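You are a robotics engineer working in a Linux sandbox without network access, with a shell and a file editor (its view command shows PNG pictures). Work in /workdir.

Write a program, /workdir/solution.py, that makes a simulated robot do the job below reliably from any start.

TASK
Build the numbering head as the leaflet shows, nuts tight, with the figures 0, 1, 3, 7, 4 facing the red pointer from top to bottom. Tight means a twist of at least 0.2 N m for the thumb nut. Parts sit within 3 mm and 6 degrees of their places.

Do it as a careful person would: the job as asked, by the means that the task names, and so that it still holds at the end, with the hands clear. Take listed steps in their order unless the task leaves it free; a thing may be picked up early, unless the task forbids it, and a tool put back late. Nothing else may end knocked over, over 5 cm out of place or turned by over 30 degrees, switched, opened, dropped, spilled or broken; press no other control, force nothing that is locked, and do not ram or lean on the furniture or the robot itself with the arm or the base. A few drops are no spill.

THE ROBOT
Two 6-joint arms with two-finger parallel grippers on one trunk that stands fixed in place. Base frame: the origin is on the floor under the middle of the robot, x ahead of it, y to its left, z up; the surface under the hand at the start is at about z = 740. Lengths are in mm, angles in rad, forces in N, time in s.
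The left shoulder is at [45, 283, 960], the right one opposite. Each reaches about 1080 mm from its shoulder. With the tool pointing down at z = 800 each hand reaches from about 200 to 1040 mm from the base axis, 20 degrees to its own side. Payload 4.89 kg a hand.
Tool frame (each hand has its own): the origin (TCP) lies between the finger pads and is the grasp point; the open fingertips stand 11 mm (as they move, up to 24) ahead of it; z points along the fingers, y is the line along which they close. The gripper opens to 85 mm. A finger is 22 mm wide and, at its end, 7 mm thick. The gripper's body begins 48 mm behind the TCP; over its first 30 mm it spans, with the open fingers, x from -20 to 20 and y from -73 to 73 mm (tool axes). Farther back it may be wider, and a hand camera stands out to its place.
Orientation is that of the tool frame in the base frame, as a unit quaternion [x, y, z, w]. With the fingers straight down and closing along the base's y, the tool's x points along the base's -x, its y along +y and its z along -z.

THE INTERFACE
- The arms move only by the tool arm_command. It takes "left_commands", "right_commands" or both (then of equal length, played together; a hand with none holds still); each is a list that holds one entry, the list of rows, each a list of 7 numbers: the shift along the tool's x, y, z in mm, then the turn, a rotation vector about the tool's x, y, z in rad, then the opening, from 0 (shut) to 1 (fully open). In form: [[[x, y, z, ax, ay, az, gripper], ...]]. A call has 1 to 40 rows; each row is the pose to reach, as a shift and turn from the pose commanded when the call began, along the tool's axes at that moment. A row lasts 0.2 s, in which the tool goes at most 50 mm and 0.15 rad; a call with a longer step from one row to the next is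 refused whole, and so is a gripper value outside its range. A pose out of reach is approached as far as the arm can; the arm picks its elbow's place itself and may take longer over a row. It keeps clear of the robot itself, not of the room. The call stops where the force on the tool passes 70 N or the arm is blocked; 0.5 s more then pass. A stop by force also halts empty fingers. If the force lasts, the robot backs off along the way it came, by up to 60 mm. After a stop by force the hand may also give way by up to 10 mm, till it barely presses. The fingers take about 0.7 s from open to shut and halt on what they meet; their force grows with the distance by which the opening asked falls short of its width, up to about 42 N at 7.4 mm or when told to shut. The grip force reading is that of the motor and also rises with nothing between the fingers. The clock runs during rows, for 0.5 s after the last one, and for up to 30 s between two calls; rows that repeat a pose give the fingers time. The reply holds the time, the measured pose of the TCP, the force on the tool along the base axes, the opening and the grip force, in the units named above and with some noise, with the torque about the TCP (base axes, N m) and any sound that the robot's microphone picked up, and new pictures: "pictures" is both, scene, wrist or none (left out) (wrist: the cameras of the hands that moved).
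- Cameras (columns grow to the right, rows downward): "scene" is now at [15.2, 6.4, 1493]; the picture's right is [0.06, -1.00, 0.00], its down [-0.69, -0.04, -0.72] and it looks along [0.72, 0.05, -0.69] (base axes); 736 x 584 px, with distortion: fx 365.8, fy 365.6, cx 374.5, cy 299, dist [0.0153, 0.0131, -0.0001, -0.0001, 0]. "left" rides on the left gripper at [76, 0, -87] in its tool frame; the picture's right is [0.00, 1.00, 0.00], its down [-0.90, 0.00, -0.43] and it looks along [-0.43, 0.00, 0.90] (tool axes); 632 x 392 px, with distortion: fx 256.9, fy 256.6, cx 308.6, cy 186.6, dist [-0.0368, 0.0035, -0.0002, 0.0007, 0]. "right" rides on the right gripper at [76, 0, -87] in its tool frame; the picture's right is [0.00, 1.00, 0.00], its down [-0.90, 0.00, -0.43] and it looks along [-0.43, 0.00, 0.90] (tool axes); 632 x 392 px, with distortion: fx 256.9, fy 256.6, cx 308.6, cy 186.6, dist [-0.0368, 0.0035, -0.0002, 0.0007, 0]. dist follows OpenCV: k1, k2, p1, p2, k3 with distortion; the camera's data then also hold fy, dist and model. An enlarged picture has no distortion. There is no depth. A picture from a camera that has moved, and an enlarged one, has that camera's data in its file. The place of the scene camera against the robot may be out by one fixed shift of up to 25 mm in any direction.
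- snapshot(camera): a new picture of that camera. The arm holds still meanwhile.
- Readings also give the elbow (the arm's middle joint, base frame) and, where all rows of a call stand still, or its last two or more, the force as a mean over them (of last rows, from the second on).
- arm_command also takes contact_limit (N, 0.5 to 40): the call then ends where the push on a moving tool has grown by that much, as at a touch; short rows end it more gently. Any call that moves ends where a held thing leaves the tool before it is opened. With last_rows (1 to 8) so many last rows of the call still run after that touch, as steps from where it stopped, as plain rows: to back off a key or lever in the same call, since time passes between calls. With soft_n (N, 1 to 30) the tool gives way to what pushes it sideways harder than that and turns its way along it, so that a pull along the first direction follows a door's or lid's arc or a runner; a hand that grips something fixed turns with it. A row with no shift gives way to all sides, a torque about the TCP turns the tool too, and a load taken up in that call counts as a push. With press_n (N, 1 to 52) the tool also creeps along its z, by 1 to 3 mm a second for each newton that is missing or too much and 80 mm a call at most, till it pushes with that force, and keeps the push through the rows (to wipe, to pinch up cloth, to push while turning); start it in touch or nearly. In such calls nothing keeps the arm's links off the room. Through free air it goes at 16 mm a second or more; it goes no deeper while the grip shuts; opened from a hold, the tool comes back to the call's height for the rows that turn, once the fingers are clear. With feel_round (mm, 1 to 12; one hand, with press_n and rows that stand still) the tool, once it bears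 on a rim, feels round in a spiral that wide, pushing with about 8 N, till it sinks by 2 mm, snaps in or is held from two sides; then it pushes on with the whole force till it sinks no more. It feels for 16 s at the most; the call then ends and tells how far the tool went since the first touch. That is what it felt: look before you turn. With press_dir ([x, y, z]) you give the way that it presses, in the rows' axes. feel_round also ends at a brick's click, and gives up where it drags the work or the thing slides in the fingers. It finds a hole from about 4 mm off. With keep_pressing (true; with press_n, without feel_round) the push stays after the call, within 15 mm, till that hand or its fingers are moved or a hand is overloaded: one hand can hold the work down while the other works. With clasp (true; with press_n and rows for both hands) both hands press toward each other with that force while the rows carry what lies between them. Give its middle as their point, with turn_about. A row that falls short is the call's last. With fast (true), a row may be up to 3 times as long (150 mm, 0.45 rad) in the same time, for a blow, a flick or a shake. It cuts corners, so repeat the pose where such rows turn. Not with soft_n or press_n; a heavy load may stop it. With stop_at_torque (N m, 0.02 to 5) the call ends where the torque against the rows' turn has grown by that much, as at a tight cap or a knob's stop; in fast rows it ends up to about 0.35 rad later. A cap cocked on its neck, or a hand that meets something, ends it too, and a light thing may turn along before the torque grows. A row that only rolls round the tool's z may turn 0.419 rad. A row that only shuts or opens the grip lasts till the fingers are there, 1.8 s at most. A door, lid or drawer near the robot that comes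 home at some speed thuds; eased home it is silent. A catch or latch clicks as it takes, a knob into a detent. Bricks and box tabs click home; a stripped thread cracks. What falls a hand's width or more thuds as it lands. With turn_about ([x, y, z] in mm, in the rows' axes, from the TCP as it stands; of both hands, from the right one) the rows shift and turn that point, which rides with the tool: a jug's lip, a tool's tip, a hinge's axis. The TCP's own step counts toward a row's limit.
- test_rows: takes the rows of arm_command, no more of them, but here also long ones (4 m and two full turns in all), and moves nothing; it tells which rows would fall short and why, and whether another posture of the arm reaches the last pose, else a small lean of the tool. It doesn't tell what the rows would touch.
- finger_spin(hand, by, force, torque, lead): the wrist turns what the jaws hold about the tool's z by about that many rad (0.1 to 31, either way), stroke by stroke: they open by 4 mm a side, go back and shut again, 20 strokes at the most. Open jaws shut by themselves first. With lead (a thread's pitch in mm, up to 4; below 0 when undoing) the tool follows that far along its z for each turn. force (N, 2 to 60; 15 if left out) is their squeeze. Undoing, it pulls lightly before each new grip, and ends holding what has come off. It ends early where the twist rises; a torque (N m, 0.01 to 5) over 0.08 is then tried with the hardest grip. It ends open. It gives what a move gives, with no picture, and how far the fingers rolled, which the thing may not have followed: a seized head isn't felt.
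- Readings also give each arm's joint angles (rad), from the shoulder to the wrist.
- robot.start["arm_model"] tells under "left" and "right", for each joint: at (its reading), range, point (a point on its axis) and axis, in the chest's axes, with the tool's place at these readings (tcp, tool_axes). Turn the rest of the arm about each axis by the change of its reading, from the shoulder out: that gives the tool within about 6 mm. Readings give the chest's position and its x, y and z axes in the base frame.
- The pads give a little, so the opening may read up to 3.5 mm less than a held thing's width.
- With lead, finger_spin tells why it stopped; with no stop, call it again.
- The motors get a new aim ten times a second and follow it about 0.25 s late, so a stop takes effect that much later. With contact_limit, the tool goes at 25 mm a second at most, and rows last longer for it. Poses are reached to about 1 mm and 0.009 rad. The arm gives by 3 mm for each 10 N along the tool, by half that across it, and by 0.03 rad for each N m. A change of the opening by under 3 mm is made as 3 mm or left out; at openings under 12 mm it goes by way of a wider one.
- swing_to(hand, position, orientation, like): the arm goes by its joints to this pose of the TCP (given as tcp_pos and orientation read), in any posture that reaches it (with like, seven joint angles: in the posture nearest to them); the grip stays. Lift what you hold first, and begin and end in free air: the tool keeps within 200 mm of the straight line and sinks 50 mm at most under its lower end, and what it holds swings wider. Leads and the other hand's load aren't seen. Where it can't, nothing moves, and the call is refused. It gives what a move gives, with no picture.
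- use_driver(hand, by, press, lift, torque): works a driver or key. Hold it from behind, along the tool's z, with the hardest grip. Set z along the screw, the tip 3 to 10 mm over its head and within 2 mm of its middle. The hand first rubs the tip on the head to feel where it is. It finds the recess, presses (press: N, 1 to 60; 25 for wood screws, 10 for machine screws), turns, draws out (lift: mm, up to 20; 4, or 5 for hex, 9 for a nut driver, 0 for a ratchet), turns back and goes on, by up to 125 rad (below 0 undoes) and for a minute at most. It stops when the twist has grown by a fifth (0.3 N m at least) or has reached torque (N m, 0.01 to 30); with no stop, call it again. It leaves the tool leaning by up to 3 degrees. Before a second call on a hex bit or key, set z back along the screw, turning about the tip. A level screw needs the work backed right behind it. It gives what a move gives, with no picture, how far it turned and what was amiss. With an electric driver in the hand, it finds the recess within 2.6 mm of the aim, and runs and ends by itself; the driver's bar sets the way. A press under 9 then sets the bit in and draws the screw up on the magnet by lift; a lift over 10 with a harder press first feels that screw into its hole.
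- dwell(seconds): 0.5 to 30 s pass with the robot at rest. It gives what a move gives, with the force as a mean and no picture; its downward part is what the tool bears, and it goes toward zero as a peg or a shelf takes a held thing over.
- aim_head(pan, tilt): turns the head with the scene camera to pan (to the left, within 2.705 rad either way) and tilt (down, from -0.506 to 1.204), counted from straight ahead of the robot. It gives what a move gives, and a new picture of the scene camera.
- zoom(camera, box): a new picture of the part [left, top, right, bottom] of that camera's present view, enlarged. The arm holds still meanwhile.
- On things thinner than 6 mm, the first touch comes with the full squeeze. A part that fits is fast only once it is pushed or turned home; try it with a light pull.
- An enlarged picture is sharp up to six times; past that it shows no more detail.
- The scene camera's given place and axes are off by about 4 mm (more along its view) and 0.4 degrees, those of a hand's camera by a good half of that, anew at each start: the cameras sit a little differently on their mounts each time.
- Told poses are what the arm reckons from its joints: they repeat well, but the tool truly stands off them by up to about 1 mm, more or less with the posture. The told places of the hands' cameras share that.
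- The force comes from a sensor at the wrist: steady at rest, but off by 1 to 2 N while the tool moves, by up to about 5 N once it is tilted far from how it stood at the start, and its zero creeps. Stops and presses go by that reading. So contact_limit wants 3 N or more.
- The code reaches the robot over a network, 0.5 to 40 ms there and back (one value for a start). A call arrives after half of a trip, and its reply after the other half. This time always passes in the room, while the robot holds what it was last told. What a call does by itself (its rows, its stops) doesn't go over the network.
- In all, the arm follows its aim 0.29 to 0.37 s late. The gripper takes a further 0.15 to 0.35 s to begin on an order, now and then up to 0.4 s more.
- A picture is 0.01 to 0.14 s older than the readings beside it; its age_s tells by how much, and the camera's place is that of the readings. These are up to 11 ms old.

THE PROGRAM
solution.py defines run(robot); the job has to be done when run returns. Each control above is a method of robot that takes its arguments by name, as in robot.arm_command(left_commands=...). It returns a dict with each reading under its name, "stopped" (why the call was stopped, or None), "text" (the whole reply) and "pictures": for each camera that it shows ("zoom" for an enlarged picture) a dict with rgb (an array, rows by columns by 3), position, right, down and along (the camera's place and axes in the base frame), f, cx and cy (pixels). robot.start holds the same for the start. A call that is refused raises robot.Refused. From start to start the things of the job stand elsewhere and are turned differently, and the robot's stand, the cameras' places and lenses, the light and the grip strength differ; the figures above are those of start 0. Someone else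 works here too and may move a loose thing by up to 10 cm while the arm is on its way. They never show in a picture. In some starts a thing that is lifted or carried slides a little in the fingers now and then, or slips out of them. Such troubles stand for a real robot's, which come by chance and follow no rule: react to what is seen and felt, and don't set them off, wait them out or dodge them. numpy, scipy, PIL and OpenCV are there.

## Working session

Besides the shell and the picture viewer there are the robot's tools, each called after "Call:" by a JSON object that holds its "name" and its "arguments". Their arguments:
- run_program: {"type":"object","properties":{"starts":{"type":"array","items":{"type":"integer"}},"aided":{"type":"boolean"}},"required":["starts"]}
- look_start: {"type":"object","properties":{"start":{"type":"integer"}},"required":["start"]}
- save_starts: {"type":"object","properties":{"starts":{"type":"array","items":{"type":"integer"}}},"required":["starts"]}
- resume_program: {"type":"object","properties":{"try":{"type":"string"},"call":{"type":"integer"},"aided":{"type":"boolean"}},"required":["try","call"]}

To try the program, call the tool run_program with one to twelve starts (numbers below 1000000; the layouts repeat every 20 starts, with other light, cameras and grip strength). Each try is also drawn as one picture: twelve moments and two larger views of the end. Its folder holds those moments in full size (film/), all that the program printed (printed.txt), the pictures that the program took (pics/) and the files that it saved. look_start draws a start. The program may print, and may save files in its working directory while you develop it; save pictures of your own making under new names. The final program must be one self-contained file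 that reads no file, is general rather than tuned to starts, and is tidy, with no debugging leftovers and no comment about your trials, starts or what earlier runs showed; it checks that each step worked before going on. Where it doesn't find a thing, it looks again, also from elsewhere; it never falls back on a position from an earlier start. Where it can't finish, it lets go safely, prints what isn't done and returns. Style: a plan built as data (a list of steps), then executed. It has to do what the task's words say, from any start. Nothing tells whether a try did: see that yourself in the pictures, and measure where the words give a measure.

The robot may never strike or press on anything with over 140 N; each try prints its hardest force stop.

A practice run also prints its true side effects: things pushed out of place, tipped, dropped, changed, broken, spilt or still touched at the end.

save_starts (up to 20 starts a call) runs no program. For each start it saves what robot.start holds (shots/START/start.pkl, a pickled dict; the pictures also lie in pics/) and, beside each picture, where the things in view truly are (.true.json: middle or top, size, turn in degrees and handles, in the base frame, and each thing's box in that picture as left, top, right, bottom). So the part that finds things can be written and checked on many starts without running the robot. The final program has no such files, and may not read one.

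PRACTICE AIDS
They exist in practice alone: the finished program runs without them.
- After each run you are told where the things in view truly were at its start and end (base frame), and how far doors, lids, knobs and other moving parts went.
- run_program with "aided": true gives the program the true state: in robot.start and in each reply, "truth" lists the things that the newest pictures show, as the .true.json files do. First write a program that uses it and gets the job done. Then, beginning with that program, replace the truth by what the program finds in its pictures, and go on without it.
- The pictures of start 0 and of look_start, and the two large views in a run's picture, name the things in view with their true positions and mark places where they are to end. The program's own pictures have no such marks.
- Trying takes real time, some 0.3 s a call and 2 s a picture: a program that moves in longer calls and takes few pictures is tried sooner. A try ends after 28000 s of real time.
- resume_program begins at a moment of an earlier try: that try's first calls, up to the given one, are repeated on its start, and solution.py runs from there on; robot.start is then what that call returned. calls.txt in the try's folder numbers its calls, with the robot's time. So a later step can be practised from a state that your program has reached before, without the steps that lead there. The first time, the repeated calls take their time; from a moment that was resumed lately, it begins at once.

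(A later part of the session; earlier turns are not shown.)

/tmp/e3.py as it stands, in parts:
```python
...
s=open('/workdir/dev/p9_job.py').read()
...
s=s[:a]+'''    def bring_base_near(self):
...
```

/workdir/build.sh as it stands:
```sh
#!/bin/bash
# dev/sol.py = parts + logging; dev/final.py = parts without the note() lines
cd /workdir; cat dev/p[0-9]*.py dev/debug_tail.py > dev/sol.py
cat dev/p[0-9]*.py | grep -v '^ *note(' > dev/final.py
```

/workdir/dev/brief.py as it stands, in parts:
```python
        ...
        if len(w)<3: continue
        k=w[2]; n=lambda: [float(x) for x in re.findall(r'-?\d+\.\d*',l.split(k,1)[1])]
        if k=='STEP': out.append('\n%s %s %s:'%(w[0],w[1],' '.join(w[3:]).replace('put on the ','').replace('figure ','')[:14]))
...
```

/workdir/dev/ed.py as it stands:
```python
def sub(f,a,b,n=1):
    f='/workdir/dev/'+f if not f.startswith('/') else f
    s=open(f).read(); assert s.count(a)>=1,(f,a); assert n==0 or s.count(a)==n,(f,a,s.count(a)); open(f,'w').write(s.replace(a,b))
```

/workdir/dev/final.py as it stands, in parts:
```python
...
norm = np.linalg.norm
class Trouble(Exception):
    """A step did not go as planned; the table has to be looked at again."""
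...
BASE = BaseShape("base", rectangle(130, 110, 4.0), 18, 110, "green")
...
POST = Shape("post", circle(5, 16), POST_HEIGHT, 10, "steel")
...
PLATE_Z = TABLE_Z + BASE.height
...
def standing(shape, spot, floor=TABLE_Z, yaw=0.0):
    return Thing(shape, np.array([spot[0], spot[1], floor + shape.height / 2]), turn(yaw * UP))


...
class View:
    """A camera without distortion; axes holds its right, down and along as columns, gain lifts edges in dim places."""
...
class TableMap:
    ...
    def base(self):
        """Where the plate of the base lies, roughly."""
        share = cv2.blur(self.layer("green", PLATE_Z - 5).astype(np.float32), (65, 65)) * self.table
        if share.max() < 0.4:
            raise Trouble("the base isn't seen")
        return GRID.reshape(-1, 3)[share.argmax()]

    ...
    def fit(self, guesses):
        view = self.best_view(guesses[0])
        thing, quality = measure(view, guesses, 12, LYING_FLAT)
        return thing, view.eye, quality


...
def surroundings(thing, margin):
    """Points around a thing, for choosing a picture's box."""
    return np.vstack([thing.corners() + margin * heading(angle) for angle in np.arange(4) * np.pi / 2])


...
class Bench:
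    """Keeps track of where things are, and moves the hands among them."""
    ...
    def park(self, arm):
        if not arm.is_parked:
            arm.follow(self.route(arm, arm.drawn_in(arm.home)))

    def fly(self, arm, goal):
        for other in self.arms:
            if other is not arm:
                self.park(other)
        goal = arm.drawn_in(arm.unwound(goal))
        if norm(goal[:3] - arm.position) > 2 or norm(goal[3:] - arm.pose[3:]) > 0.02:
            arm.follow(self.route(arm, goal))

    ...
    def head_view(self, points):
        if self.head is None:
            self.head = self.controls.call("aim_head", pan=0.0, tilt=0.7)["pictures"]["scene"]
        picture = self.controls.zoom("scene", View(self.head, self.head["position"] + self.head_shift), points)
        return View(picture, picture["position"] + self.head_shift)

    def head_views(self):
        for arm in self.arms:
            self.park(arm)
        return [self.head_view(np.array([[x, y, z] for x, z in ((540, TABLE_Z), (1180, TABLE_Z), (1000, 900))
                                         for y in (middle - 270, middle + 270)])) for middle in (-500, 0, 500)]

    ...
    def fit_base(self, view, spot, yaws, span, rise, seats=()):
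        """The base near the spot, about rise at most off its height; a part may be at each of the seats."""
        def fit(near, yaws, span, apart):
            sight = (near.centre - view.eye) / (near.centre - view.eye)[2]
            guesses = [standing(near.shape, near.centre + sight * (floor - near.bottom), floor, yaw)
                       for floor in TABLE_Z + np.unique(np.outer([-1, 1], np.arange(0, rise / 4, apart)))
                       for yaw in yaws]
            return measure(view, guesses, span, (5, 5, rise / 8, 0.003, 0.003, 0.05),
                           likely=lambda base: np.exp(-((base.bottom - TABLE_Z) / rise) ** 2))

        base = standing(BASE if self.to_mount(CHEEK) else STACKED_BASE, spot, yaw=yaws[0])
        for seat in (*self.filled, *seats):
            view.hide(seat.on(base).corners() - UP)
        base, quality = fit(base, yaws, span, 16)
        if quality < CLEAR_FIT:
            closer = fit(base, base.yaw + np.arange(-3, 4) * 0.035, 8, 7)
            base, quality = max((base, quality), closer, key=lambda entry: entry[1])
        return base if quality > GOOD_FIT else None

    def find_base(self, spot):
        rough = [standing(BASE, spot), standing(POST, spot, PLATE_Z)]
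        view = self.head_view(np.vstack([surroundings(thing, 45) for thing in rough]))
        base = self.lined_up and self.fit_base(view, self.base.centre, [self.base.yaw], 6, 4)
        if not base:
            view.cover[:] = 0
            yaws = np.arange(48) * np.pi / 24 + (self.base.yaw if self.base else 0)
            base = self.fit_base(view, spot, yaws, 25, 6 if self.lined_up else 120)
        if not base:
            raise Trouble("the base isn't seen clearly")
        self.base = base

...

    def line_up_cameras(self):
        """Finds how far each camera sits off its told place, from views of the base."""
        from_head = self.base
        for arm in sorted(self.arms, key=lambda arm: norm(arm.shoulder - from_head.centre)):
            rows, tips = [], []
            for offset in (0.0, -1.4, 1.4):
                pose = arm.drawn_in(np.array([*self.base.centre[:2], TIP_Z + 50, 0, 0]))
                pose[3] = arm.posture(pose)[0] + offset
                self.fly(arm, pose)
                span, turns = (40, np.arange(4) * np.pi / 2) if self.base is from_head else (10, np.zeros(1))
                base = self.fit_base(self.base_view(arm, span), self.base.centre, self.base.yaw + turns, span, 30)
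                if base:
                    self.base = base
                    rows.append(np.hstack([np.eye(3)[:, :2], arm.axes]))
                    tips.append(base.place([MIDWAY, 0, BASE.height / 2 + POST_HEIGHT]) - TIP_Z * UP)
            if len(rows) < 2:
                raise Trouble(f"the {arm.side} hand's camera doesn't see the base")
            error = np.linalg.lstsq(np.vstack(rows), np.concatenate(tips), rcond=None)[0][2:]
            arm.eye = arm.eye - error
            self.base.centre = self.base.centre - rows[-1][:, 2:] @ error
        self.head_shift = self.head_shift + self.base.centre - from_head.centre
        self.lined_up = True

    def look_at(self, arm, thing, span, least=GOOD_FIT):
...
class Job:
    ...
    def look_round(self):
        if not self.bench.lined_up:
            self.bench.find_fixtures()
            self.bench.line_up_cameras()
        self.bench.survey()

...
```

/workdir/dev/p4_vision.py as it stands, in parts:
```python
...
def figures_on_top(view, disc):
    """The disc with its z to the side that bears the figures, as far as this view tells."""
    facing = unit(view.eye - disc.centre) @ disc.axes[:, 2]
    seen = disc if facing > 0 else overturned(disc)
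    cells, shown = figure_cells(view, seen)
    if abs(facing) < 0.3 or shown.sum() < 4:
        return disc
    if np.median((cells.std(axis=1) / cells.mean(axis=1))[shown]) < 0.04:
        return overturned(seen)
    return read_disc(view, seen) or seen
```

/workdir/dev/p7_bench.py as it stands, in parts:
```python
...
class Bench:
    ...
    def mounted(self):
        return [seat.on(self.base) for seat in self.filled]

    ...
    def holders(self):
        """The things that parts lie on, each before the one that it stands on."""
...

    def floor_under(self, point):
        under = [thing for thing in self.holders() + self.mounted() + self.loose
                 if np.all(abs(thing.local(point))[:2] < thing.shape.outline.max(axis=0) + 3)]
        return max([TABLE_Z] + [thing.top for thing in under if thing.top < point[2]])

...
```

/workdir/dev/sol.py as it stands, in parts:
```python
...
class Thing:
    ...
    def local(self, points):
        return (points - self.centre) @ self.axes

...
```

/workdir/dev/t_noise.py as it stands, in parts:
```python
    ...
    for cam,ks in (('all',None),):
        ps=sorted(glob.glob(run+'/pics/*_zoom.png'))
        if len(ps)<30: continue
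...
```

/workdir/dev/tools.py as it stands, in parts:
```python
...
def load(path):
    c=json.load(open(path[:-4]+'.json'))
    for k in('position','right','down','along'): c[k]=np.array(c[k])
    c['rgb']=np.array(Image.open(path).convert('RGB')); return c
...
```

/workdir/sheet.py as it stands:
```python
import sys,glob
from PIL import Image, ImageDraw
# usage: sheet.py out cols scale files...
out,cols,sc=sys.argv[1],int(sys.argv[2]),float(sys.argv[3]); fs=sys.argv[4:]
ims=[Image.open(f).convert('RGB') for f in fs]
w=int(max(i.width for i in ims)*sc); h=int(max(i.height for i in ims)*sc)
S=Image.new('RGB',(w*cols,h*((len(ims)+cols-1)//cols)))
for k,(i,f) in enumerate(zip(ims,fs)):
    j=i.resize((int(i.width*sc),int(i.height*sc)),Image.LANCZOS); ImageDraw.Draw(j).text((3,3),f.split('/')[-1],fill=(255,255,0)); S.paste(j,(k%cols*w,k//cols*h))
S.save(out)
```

```bash
cd /workdir && ls runs/035_start19/*.pkl runs/035_start8/*.pkl runs/035_start12/*.pkl; ls runs/*/view_*.pkl | wc -l; cat dev/t_brass.py
```

```text
runs/035_start12/view_064.pkl
runs/035_start12/view_068.pkl
runs/035_start12/view_070.pkl
runs/035_start12/view_073.pkl
runs/035_start12/view_075.pkl
runs/035_start12/view_1027.pkl
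runs/035_start12/view_1031.pkl
runs/035_start12/view_1035.pkl
runs/035_start12/view_1037.pkl
runs/035_start12/view_1040.pkl
runs/035_start12/view_1042.pkl
runs/035_start12/view_106.pkl
runs/035_start12/view_1069.pkl
runs/035_start12/view_1075.pkl
runs/035_start12/view_1077.pkl
runs/035_start12/view_1080.pkl
runs/035_start12/view_1082.pkl
runs/035_start12/view_1085.pkl
runs/035_start12/view_1087.pkl
runs/035_start12/view_1090.pkl
runs/035_start12/view_110.pkl
runs/035_start12/view_1178.pkl
runs/035_start12/view_1182.pkl
runs/035_start12/view_1184.pkl
runs/035_start12/view_1187.pkl
runs/035_start12/view_1189.pkl
runs/035_start12/view_1220.pkl
runs/035_start12/view_1223.pkl
runs/035_start12/view_1225.pkl
runs/035_start12/view_1228.pkl
runs/035_start12/view_1230.pkl
runs/035_start12/view_1257.pkl
runs/035_start12/view_1261.pkl
runs/035_start12/view_1263.pkl
runs/035_start12/view_1266.pkl
runs/035_start12/view_1268.pkl
runs/035_start12/view_1299.pkl
runs/035_start12/view_1302.pkl
runs/035_start12/view_1304.pkl
runs/035_start12/view_1307.pkl
runs/035_start12/view_1309.pkl
runs/035_start12/view_1336.pkl
runs/035_start12/view_1340.pkl
runs/035_start12/view_1342.pkl
runs/035_start12/view_1345.pkl
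runs/035_start12/view_1347.pkl
runs/035_start12/view_137.pkl
runs/035_start12/view_1375.pkl
runs/035_start12/view_1379.pkl
runs/035_start12/view_1393.pkl
runs/035_start12/view_1395.pkl
runs/035_start12/view_141.pkl
runs/035_start12/view_1424.pkl
runs/035_start12/view_1428.pkl
runs/035_start12/view_143.pkl
runs/035_start12/view_1430.pkl
runs/035_start12/view_1433.pkl
runs/035_start12/view_1435.pkl
runs/035_start12/view_146.pkl
runs/035_start12/view_1466.pkl
runs/035_start12/view_1469.pkl
runs/035_start12/view_1471.pkl
runs/035_start12/view_1474.pkl
runs/035_start12/view_1476.pkl
runs/035_start12/view_148.pkl
runs/035_start12/view_1503.pkl
runs/035_start12/view_1507.pkl
runs/035_start12/view_1509.pkl
runs/035_start12/view_1512.pkl
runs/035_start12/view_1514.pkl
runs/035_start12/view_1545.pkl
runs/035_start12/view_1548.pkl
runs/035_start12/view_1550.pkl
runs/035_start12/view_1553.pkl
runs/035_start12/view_1555.pkl
runs/035_start12/view_1568.pkl
runs/035_start12/view_1570.pkl
runs/035_start12/view_181.pkl
runs/035_start12/view_184.pkl
runs/035_start12/view_186.pkl
runs/035_start12/view_189.pkl
runs/035_start12/view_191.pkl
runs/035_start12/view_272.pkl
runs/035_start12/view_276.pkl
runs/035_start12/view_278.pkl
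runs/035_start12/view_281.pkl
runs/035_start12/view_283.pkl
runs/035_start12/view_316.pkl
runs/035_start12/view_319.pkl
runs/035_start12/view_321.pkl
runs/035_start12/view_324.pkl
runs/035_start12/view_326.pkl
runs/035_start12/view_406.pkl
runs/035_start12/view_409.pkl
runs/035_start12/view_412.pkl
runs/035_start12/view_422.pkl
runs/035_start12/view_424.pkl
runs/035_start12/view_434.pkl
runs/035_start12/view_436.pkl
runs/035_start12/view_486.pkl
runs/035_start12/view_490.pkl
runs/035_start12/view_492.pkl
runs/035_start12/view_495.pkl
runs/035_start12/view_497.pkl
runs/035_start12/view_530.pkl
runs/035_start12/view_533.pkl
runs/035_start12/view_535.pkl
runs/035_start12/view_538.pkl
runs/035_start12/view_540.pkl
runs/035_start12/view_581.pkl
runs/035_start12/view_585.pkl
runs/035_start12/view_587.pkl
runs/035_start12/view_590.pkl
runs/035_start12/view_592.pkl
runs/035_start12/view_627.pkl
runs/035_start12/view_632.pkl
runs/035_start12/view_634.pkl
runs/035_start12/view_637.pkl
runs/035_start12/view_639.pkl
runs/035_start12/view_646.pkl
runs/035_start12/view_674.pkl
runs/035_start12/view_678.pkl
runs/035_start12/view_680.pkl
runs/035_start12/view_683.pkl
runs/035_start12/view_685.pkl
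runs/035_start12/view_720.pkl
runs/035_start12/view_823.pkl
runs/035_start12/view_827.pkl
runs/035_start12/view_829.pkl
runs/035_start12/view_832.pkl
runs/035_start12/view_834.pkl
runs/035_start12/view_869.pkl
runs/035_start12/view_873.pkl
runs/035_start12/view_890.pkl
runs/035_start12/view_904.pkl
runs/035_start12/view_906.pkl
runs/035_start12/view_935.pkl
runs/035_start12/view_939.pkl
runs/035_start12/view_941.pkl
runs/035_start12/view_944.pkl
runs/035_start12/view_946.pkl
runs/035_start12/view_979.pkl
runs/035_start12/view_984.pkl
runs/035_start12/view_986.pkl
runs/035_start12/view_989.pkl
runs/035_start12/view_991.pkl
runs/035_start19/view_092.pkl
runs/035_start19/view_094.pkl
runs/035_start19/view_104.pkl
runs/035_start19/view_106.pkl
runs/035_start19/view_116.pkl
runs/035_start19/view_118.pkl
runs/035_start19/view_169.pkl
runs/035_start19/view_171.pkl
runs/035_start19/view_600.pkl
runs/035_start19/view_602.pkl
runs/035_start19/view_612.pkl
runs/035_start19/view_614.pkl
runs/035_start19/view_616.pkl
runs/035_start19/view_661.pkl
runs/035_start19/view_670.pkl
runs/035_start19/view_679.pkl
runs/035_start19/view_688.pkl
runs/035_start19/view_697.pkl
runs/035_start19/view_706.pkl
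runs/035_start8/view_047.pkl
runs/035_start8/view_049.pkl
runs/035_start8/view_067.pkl
runs/035_start8/view_244.pkl
runs/035_start8/view_247.pkl
runs/035_start8/view_519.pkl
runs/035_start8/view_522.pkl
runs/035_start8/view_526.pkl
runs/035_start8/view_633.pkl
runs/035_start8/view_636.pkl
runs/035_start8/view_661.pkl
runs/035_start8/view_702.pkl
runs/035_start8/view_726.pkl
runs/035_start8/view_729.pkl
runs/035_start8/view_731.pkl
runs/035_start8/view_754.pkl
runs/035_start8/view_757.pkl
runs/035_start8/view_780.pkl
runs/035_start8/view_783.pkl
runs/035_start8/view_806.pkl
runs/035_start8/view_809.pkl
runs/035_start8/view_832.pkl
runs/035_start8/view_835.pkl
runs/035_start8/view_858.pkl
runs/035_start8/view_861.pkl
615
import sys,glob,re,cv2,numpy as np
out=[]
for d in sorted(glob.glob('/workdir/runs/0[123]*_start*')):
    if not glob.glob(d+'/log.txt') or d.split('/')[-1][:3] not in ('018','020','034','035'): continue
    for l in open(d+'/log.txt'):
        w=l.split()
        if len(w)>4 and w[2]=='part' and w[3][:3] in('rin','nut') and float(w[-1])>0.62:
            n=int(w[0]); f=cv2.imread('%s/fit_%03d_part.jpg'%(d,n)); p=glob.glob('%s/pics/%03d_*.png'%(d,n))
            if f is None or not p: continue
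            raw=cv2.imread(p[0])[...,::-1].astype(np.float32)
            if raw.shape!=f.shape: continue
            f=f.astype(int); dots=(f[...,0]-f[...,1]>90)&(f[...,2]-f[...,1]>90)
            s=cv2.GaussianBlur(raw,(0,0),1.0); y=np.log((s[...,1]+8)/(s[...,2]+8))
            row=[]
            for th in (0.6,0.7,0.8,0.9):
                m=((y>th)|(s[...,0]>248)).astype(np.uint8); m=cv2.dilate(m,np.ones((15,15)))
                row+=[m[dots].mean(),m.mean()]
            out.append((row,d.split('/')[-1],n,w[3][:4]))
R=np.array([o[0] for o in out]); print(len(R))
print('edge cover pct 0,1,5,50',np.percentile(R[:,::2],[0,1,5,50],axis=0).round(2).tolist())
print('area pct 50,90,99',np.percentile(R[:,1::2],[50,90,99],axis=0).round(2).tolist())
for o in sorted(out,key=lambda o:o[0][2])[:10]: print(np.round(o[0][::2],2),o[1:])
```

```bash
cd /workdir && python3 sheet.py /tmp/s.png 3 1 runs/035_start3/fit_007_base.jpg runs/035_start3/fit_029_base.jpg runs/035_start3/fit_042_part.jpg; ls runs/035_start3/pics | head -30; cat runs/035_start3/calls.txt | head -32 | cut -c1-160; for d in runs/0{18,20,34,35}_start*; do echo -n "$d "; grep -m1 ' base base' $d/log.txt | cut -d' ' -f4- | tr '\n' ' '; grep -m1 'head shift' $d/log.txt | cut -d' ' -f5- | tr '\n' ' '; grep -A1 -m1 'head shift' $d/log.txt | tail -1 | awk '{print $NF}'; done
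```

```text
000_left.json
000_left.png
000_right.json
000_right.png
000_scene.json
000_scene.png
004_scene.json
004_scene.png
005_zoom.json
005_zoom.png
006_zoom.json
006_zoom.png
007_zoom.json
007_zoom.png
008_zoom.json
008_zoom.png
012_zoom.json
012_zoom.png
014_zoom.json
014_zoom.png
017_zoom.json
017_zoom.png
024_zoom.json
024_zoom.png
026_zoom.json
026_zoom.png
029_zoom.json
029_zoom.png
033_zoom.json
033_zoom.png
1 2.9 s arm_command
2 6.3 s arm_command
3 7.4 s aim_head
4 7.4 s zoom
5 7.5 s zoom
6 7.5 s zoom
7 8.8 s zoom
8 29.9 s arm_command
9 30.7 s arm_command
10 30.7 s zoom
11 34.5 s arm_command
12 34.5 s zoom
13 40.3 s arm_command
14 40.4 s zoom
15 46.2 s arm_command
16 47.0 s arm_command
17 52.6 s arm_command
18 53.7 s arm_command
19 53.7 s zoom
20 57.1 s arm_command
21 57.1 s zoom
22 62.9 s arm_command
23 62.9 s zoom
24 68.8 s arm_command
25 70.0 s arm_command
26 70.1 s zoom
27 70.1 s zoom
28 70.2 s zoom
29 71.2 s zoom
30 77.4 s arm_command
31 83.1 s arm_command
32 84.1 s arm_command
runs/018_start29 base[718.37  91.33 749.54] y7.7 a[-0.1 -0.3] 0.45 [-20.28 -15.7   -0.42] 0.61
runs/018_start30 base[734.46  40.51 758.33] y-0.2 a[0.  0.1] 0.69 [ -1.34 -13.38  -9.39] 0.70
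runs/018_start31 base[819.61  36.44 758.34] y-1.9 a[-0.   0.2] 0.70 [-16.04   8.95  -9.47] 0.70
runs/018_start32 base[790.78  81.01 760.72] y-96.7 a[0.2 0.2] 0.83 [ -2.79 -13.95 -15.18] 0.70
runs/018_start33 base[835.62  89.15 748.39] y15.4 a[-0.1 -0.2] 0.50 [-18.49 -16.44   0.63] 0.67
runs/018_start36 base[859.95  -6.73 764.42] y127.1 a[-0.1 -0.3] 0.84 [-15.91 -22.95 -15.35] 0.83
runs/018_start37 base[829.59   4.12 753.66] y143.3 a[0.1 0. ] 0.84 [-13.52  12.18  -4.75] 0.85
runs/018_start39 base[745.1  -17.8  756.24] y168.5 a[-0.  0.] 0.82 [ -6.21 -10.99  -7.12] 0.82
runs/018_start40 base[ 741.91 -131.27  758.28] y-171.9 a[0.1 0.4] 0.75 [ 5.97 11.38 -9.16] 0.75
runs/018_start78 base[ 782.38 -172.51  751.25] y-175.9 a[-0.2  0.1] 0.64 [ 0.18 12.99 -1.82] 0.64
runs/020_start14 base[760.49  30.33 755.66] y31.4 a[ 0.1 -0.2] 0.87 [-18.98   3.13  -6.67] 0.86
runs/020_start20 base[ 736.19 -118.37  758.9 ] y-172.3 a[0.1 0.1] 0.79 [12.09 -1.34 -9.93] 0.80
runs/020_start29 base[709.7   91.39 756.89] y4.4 a[ 0.1 -0.4] 0.75 [-11.95 -15.86  -7.85] 0.75
runs/020_start41 base[849.08 -40.16 760.9 ] y170.3 a[-0.1  0. ] 0.77 [  1.44  -1.88 -11.96] 0.78
runs/020_start42 base[836.15 -76.97 760.45] y-119.4 a[ 0.1 -0.1] 0.78 [-13.46  -0.88 -11.7 ] 0.79
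runs/020_start46 base[ 768.12 -142.    761.96] y9.4 a[-0.  -0.1] 0.85 [ -8.77  11.74 -12.87] 0.87
runs/020_start47 base[816.8  112.69 761.03] y-110.5 a[ 0.1 -0. ] 0.81 [  4.47  -3.13 -11.98] 0.82
runs/020_start49 base[694.41  60.68 755.46] y4.3 a[ 0.3 -0.1] 0.77 [ 3.24 14.26 -6.55] 0.77
runs/020_start50 base[733.94  14.47 760.33] y-0.3 a[-0.  -0.2] 0.75 [ -0.99  12.77 -11.45] 0.77
runs/020_start51 base[806.58  47.33 757.11] y-2.2 a[-0.1 -0.1] 0.77 [-1.72 -2.58 -5.17] 0.70
runs/034_start0 base[ 748.78 -120.17  749.99] y-172.3 a[ 0.  -0.4] 0.80 [-0.61  1.07 -1.01] 0.80
runs/034_start11 base[821.76  56.48 747.87] y-2.6 a[ 0.1 -0.4] 0.76 [-17.61 -11.94   0.85] 0.74
runs/034_start16 base[863.13 -25.32 763.87] y126.5 a[-0.1 -0.2] 0.84 [-18.26  -3.43 -14.49] 0.85
runs/034_start18 base[ 787.95 -154.68  759.51] y-175.7 a[ 0.2 -0. ] 0.78 [ -5.94  -4.88 -10.49] 0.78
runs/034_start2 base[836.78 -87.04 763.18] y-119.1 a[-0.   0.1] 0.76 [-12.74   9.46 -14.52] 0.80
runs/034_start5 base[ 752.87 -100.58  769.72] y-85.6 a[-0.3  0.1] 0.72 [ -5.33 -13.67 -20.78] 0.74
runs/034_start7 base[826.75 118.71 764.47] y-110.5 a[-0.1 -0.4] 0.78 [ -5.72  -9.6  -15.66] 0.78
runs/034_start9 base[701.7   88.06 765.63] y4.6 a[ 0.1 -0. ] 0.72 [ -3.55 -12.28 -16.63] 0.73
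runs/035_start1 base[846.6  -41.78 754.24] y170.4 a[ 0.2 -0.4] 0.74 [ 3.56 -0.57 -5.15] 0.73
runs/035_start10 base[748.82  22.98 765.52] y-0.7 a[-0.1  0.2] 0.70 [-15.47   4.06 -16.56] 0.71
runs/035_start12 base[793.36  63.01 761.39] y-96.8 a[0.1 0.1] 0.81 [ -4.61   2.65 -12.67] 0.81
runs/035_start13 base[824.87  71.22 756.8 ] y18.8 a[-0.1 -0.4] 0.81 [-7.9   1.32 -7.82] 0.81
runs/035_start15 base[758.33 -73.92 759.79] y21.8 a[-0.2 -0. ] 0.88 [-20.02  11.01 -10.78] 0.88
runs/035_start19 base[731.02 -23.26 761.33] y168.4 a[-0.  -0.2] 0.80 [  7.2   -5.75 -12.23] 0.81
runs/035_start3 base[936.83 120.38 755.01] y2.9 a[0.1 0.1] 0.43 [-34.94 -11.87  -5.31] 0.44
runs/035_start4 base[802.52  -6.39 756.03] y19.8 a[-0.1 -0.4] 0.85 [-12.22  -1.3   -6.82] 0.85
runs/035_start6 base[ 755.3  -127.94  757.61] y9.1 a[0.  0.1] 0.79 [ 4.25 -2.23 -8.66] 0.80
runs/035_start8 base[808.77  66.77 769.16] y-168.6 a[-0.3  0.1] 0.75 [ -1.21 -16.37 -20.19] 0.77
```

View /tmp/s.png

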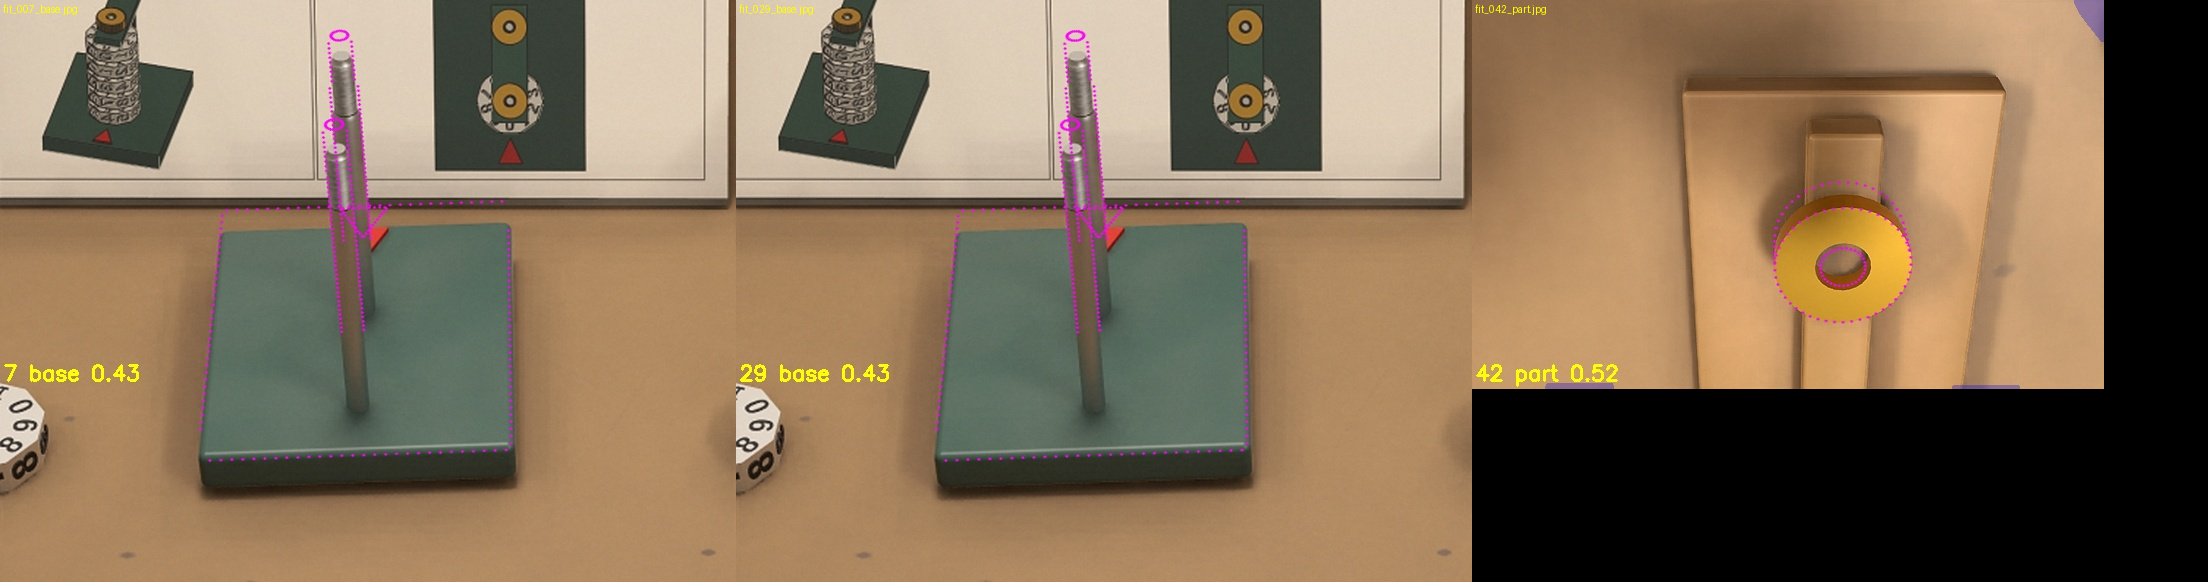

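```bash
cd /workdir/dev && cat > /tmp/e1.py <<'EOF'
import sys; sys.path.insert(0,'/workdir/dev')
from ed import sub
sub('p7_bench.py', "closer = fit(base, base.yaw + np.arange(-3, 4) * 0.035, 8, 7)", "closer = fit(base, base.yaw + np.arange(-3, 4) * 0.035, max(8, span), 7)")
sub('p7_bench.py', '''    def find_base(self, spot):
        rough = [standing(BASE, spot), standing(POST, spot, PLATE_Z)]
        view = self.head_view(np.vstack([surroundings(thing, 45) for thing in rough]))
''', '''    def base_from_head(self, spot):
        rough = [standing(BASE, spot), standing(POST, spot, PLATE_Z)]
        return self.head_view(np.vstack([surroundings(thing, 45) for thing in rough]))

    def find_base(self, spot):
        view = self.base_from_head(spot)
''')
sub('p7_bench.py', '''    def line_up_cameras(self):
        """Finds how far each camera sits off its told place, from views of the base."""
''', '''    def line_up_hands(self):
        """Finds how far each hand's camera sits off its told place, from views of the base."""
''')
sub('p7_bench.py', '''        self.head_shift = self.head_shift + self.base.centre - from_head.centre
        self.lined_up = True
''', '''
    def line_up_head(self):
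        """Finds how far the head camera sits off its told place, from the base as the hands have measured it."""
        self.park_both()
        seen = self.fit_base(self.base_from_head(self.base.centre), self.base.centre, [self.base.yaw], 35, 120)
        if seen is None or norm(self.base.centre - seen.centre) > 45:
            raise Trouble("the head camera doesn't see the base where the hands do")
        self.head_shift, self.lined_up = self.base.centre - seen.centre, True
''')
sub('p7_bench.py', '''    def head_views(self):
        for arm in self.arms:
            self.park(arm)
''', '''    def head_views(self):
        self.park_both()
''')
sub('p7_bench.py', '''    def fly(self, arm, goal):
''', '''    def park_both(self):
        for arm in self.arms:
            self.park(arm)

    def fly(self, arm, goal):
''')
sub('p9_job.py', '''            self.bench.line_up_cameras()
''', '''            self.bench.line_up_hands()
            self.bench.line_up_head()
''')
EOF
python3 /tmp/e1.py && cd .. && ./build.sh && cat runs/035_start3/pics/008_zoom.json && cat > dev/t_head.py <<'EOF'
import sys,glob,re,json,time,cv2,numpy as np
sys.path.insert(0,'/workdir/dev')
import final as S
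from final import *
def pic(p):
    j=json.load(open(p.replace('.png','.json'))); j['rgb']=cv2.imread(p)[...,::-1].copy(); return j
Q=[]
m0=S.measure
def m(*a,**k):
    r=m0(*a,**k); Q.append(r[1]); return r
S.measure=m
for d in sorted(glob.glob('/workdir/runs/0[123]*_start*')):
    if d.split('/')[-1][:3] not in ('018','020','034','035') or not glob.glob(d+'/log.txt'): continue
    L=open(d+'/log.txt').read().split('\n'); i=[k for k,l in enumerate(L) if 'head shift' in l][0]
    num=lambda s:[float(x) for x in re.findall(r'-?\d+\.\d*',s)]
    first=num([l for l in L if ' base base' in l][0].split(' base ')[1]); sh=num(L[i].split('shift')[1]); yaw=np.radians(num(L[i-2].split(' base ')[1])[3])
    c=np.array(first[:3])+sh
    z=sorted(glob.glob(d+'/pics/*_zoom.png'))[3]
    b=Bench.__new__(Bench); b.filled=[]; b.base=None
    Q.clear(); t=time.time(); seen=b.fit_base(View(pic(z)),c,[yaw],35,120); q=max(Q); t=time.time()-t
    Q.clear(); r=b.fit_base(View(pic(z)),np.array(first[:3]),np.arange(48)*np.pi/24,25,120) if first[-1]<0.65 else None
    print(d.split('/')[-1],'old',sh,first[-1],'new',None if seen is None else (c-seen.centre).round(1),'%.2f %.1fs'%(q,t), r and ((c-r.centre).round(1), max(Q)))
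EOF
python3 dev/t_head.py
```

```text
{"position": [19.0, -0.1, 1499.2], "right": [-0.0006, -1.0, 0.0], "down": [-0.6442, 0.0004, -0.7649], "along": [0.7649, -0.0005, -0.6442], "f": 3169.9, "cx": 685.9, "cy": 384.4, "age_s": 0.023}018_start29 old [-20.28, -15.7, -0.42] 0.45 new [-13.  -15.9  -6.4] 0.75 0.5s (array([-12. , -15.7,  -7.4]), np.float64(0.7515707429347487))
018_start30 old [-1.34, -13.38, -9.39] 0.69 new [ -1.5 -13.4  -9.3] 0.70 0.5s None
018_start31 old [-16.04, 8.95, -9.47] 0.7 new [-17.    8.9  -8.7] 0.71 0.4s None
018_start32 old [-2.79, -13.95, -15.18] 0.83 new [ -2.8 -14.  -15.2] 0.83 0.4s None
018_start33 old [-18.49, -16.44, 0.63] 0.5 new [-12.4 -14.9  -7.7] 0.77 0.4s (array([ -7.8, -14.4, -11. ]), np.float64(0.7749913894410962))
018_start36 old [-15.91, -22.95, -15.35] 0.84 new [-16.2 -22.9 -15.1] 0.85 0.5s None
018_start37 old [-13.52, 12.18, -4.75] 0.84 new [-13.5  12.2  -4.8] 0.84 0.4s None
018_start39 old [-6.21, -10.99, -7.12] 0.82 new [ -6.7 -11.   -6.6] 0.82 0.4s None
018_start40 old [5.97, 11.38, -9.16] 0.75 new [ 13.2  10.  -15.5] 0.77 0.5s None
018_start78 old [0.18, 12.99, -1.82] 0.64 new [  6.3  11.6 -10.1] 0.83 0.4s (array([  6.3,  11.6, -10.1]), np.float64(0.8290035199016028))
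020_start14 old [-18.98, 3.13, -6.67] 0.87 new [-19.5   3.1  -6.2] 0.87 0.4s None
020_start20 old [12.09, -1.34, -9.93] 0.79 new [ 12.1  -1.3 -10. ] 0.80 0.4s None
020_start29 old [-11.95, -15.86, -7.85] 0.75 new [-10.7 -15.7  -9. ] 0.75 0.5s None
020_start41 old [1.44, -1.88, -11.96] 0.77 new [  6.2  -1.9 -15.8] 0.76 0.5s None
020_start42 old [-13.46, -0.88, -11.7] 0.78 new [-13.5  -0.9 -11.7] 0.78 0.5s None
020_start46 old [-8.77, 11.74, -12.87] 0.85 new [ -8.8  11.8 -12.8] 0.85 0.4s None
020_start47 old [4.47, -3.13, -11.98] 0.81 new [  4.2  -3.2 -11.8] 0.81 0.4s None
020_start49 old [3.24, 14.26, -6.55] 0.77 new [ 3.6 14.3 -6.8] 0.78 0.5s None
020_start50 old [-0.99, 12.77, -11.45] 0.75 new [ -1.1  12.8 -11.4] 0.75 0.5s None
020_start51 old [-1.72, -2.58, -5.17] 0.77 new [-1.7 -2.6 -5.2] 0.77 0.5s None
034_start0 old [-0.61, 1.07, -1.01] 0.8 new [ 7.7 -0.4 -8.4] 0.80 0.5s None
034_start11 old [-17.61, -11.94, 0.85] 0.76 new [-17.9 -12.    1.2] 0.76 0.5s None
034_start16 old [-18.26, -3.43, -14.49] 0.84 new [-18.   -3.4 -14.7] 0.84 0.6s None
034_start18 old [-5.94, -4.88, -10.49] 0.78 new [ -5.9  -4.9 -10.6] 0.78 0.6s None
034_start2 old [-12.74, 9.46, -14.52] 0.76 new [-12.7   9.5 -14.6] 0.76 0.5s None
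034_start5 old [-5.33, -13.67, -20.78] 0.72 new [ -5.7 -13.6 -20.5] 0.72 0.5s None
034_start7 old [-5.72, -9.6, -15.66] 0.78 new [ -5.8  -9.6 -15.6] 0.78 0.5s None
034_start9 old [-3.55, -12.28, -16.63] 0.72 new [ -4.  -12.3 -16.3] 0.72 0.5s None
035_start1 old [3.56, -0.57, -5.15] 0.74 new [ 8.1 -0.6 -8.8] 0.73 0.5s None
035_start10 old [-15.47, 4.06, -16.56] 0.7 new [-15.4   4.1 -16.6] 0.70 0.5s None
035_start12 old [-4.61, 2.65, -12.67] 0.81 new [ -4.9   2.6 -12.4] 0.81 0.5s None
035_start13 old [-7.9, 1.32, -7.82] 0.81 new [-8.6  1.3 -7.3] 0.81 0.5s None
035_start15 old [-20.02, 11.01, -10.78] 0.88 new [-20.   11.  -10.8] 0.88 0.5s None
035_start19 old [7.2, -5.75, -12.23] 0.8 new [  5.7  -5.7 -10.9] 0.84 0.5s None
035_start3 old [-34.94, -11.87, -5.31] 0.43 new [-12.2  -9.4 -12.3] 0.69 0.4s (array([-12.2,  -9.4, -12.3]), np.float64(0.6857756970619893))
035_start4 old [-12.22, -1.3, -6.82] 0.85 new [-12.2  -1.3  -6.8] 0.85 0.5s None
035_start6 old [4.25, -2.23, -8.66] 0.79 new [ 4.3 -2.2 -8.7] 0.79 0.5s None
035_start8 old [-1.21, -16.37, -20.19] 0.75 new [ -6.8 -16.6 -15.7] 0.74 0.5s None
```

```bash
cd /workdir/dev && cat > /tmp/e2.py <<'EOF'
import sys; sys.path.insert(0,'/workdir/dev')
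from ed import sub
sub('p4_vision.py', "[shown]) < 0.04:", "[shown]) < 0.15:")
sub('p7_bench.py', '''    def floor_under(self, point):
        under = [thing for thing in self.holders() + self.mounted() + self.loose
                 if np.all(abs(thing.local(point))[:2] < thing.shape.outline.max(axis=0) + 3)]''', '''    def floor_under(self, point, margin=3):
        under = [thing for thing in self.holders() + self.mounted() + self.loose
                 if np.all(abs(thing.local(point))[:2] < thing.shape.outline.max(axis=0) + margin)]''')
EOF
python3 /tmp/e2.py; cd ..; python3 - <<'EOF'
import pickle,cv2,numpy as np
fs=['035_start19/view_661','035_start8/view_702','035_start8/view_726','035_start8/view_729','035_start8/view_731','035_start12/view_1379','035_start8/view_661','035_start12/view_1393']
rows=[]
for f in fs:
    v=pickle.load(open('runs/%s.pkl'%f,'rb')); rgb=v['rgb']; s=cv2.GaussianBlur(rgb.astype(np.float32),(0,0),1.0)
    y=np.log((s[...,1]+8)/(s[...,2]+8))
    fit=cv2.imread('runs/%s_part.jpg'%f.replace('view','fit'))
    ym=cv2.applyColorMap(np.clip(y/1.5*255,0,255).astype(np.uint8),cv2.COLORMAP_JET)
    im=np.vstack([cv2.resize(fit,(474,294)),cv2.resize(ym,(474,294))]); rows.append(im)
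    print(f,v['name'],v['centre'].round(),np.percentile(y,[5,50,95,99.5]).round(2))
cv2.imwrite('/tmp/s.png',np.vstack([np.hstack(rows[:4]),np.hstack(rows[4:])]))
EOF
```

```text
035_start19/view_661 spacer ring [ 806. -109.  751.] [0.25 0.31 0.62 1.34]
035_start8/view_702 spacer ring [940. -59. 753.] [0.04 0.11 0.79 1.16]
035_start8/view_726 thumb nut [937. -64. 757.] [0.05 0.23 0.31 1.08]
035_start8/view_729 thumb nut [937. -75. 755.] [0.05 0.14 0.9  1.15]
035_start8/view_731 spacer ring [935. -71. 751.] [0.06 0.15 1.31 1.65]
035_start12/view_1379 thumb nut [ 691. -116.  752.] [0.06 0.24 0.37 1.26]
035_start8/view_661 thumb nut [940. -71. 755.] [0.05 0.23 0.31 1.09]
035_start12/view_1393 spacer ring [ 692. -116.  752.] [-0.02  0.29  0.44  1.28]
```

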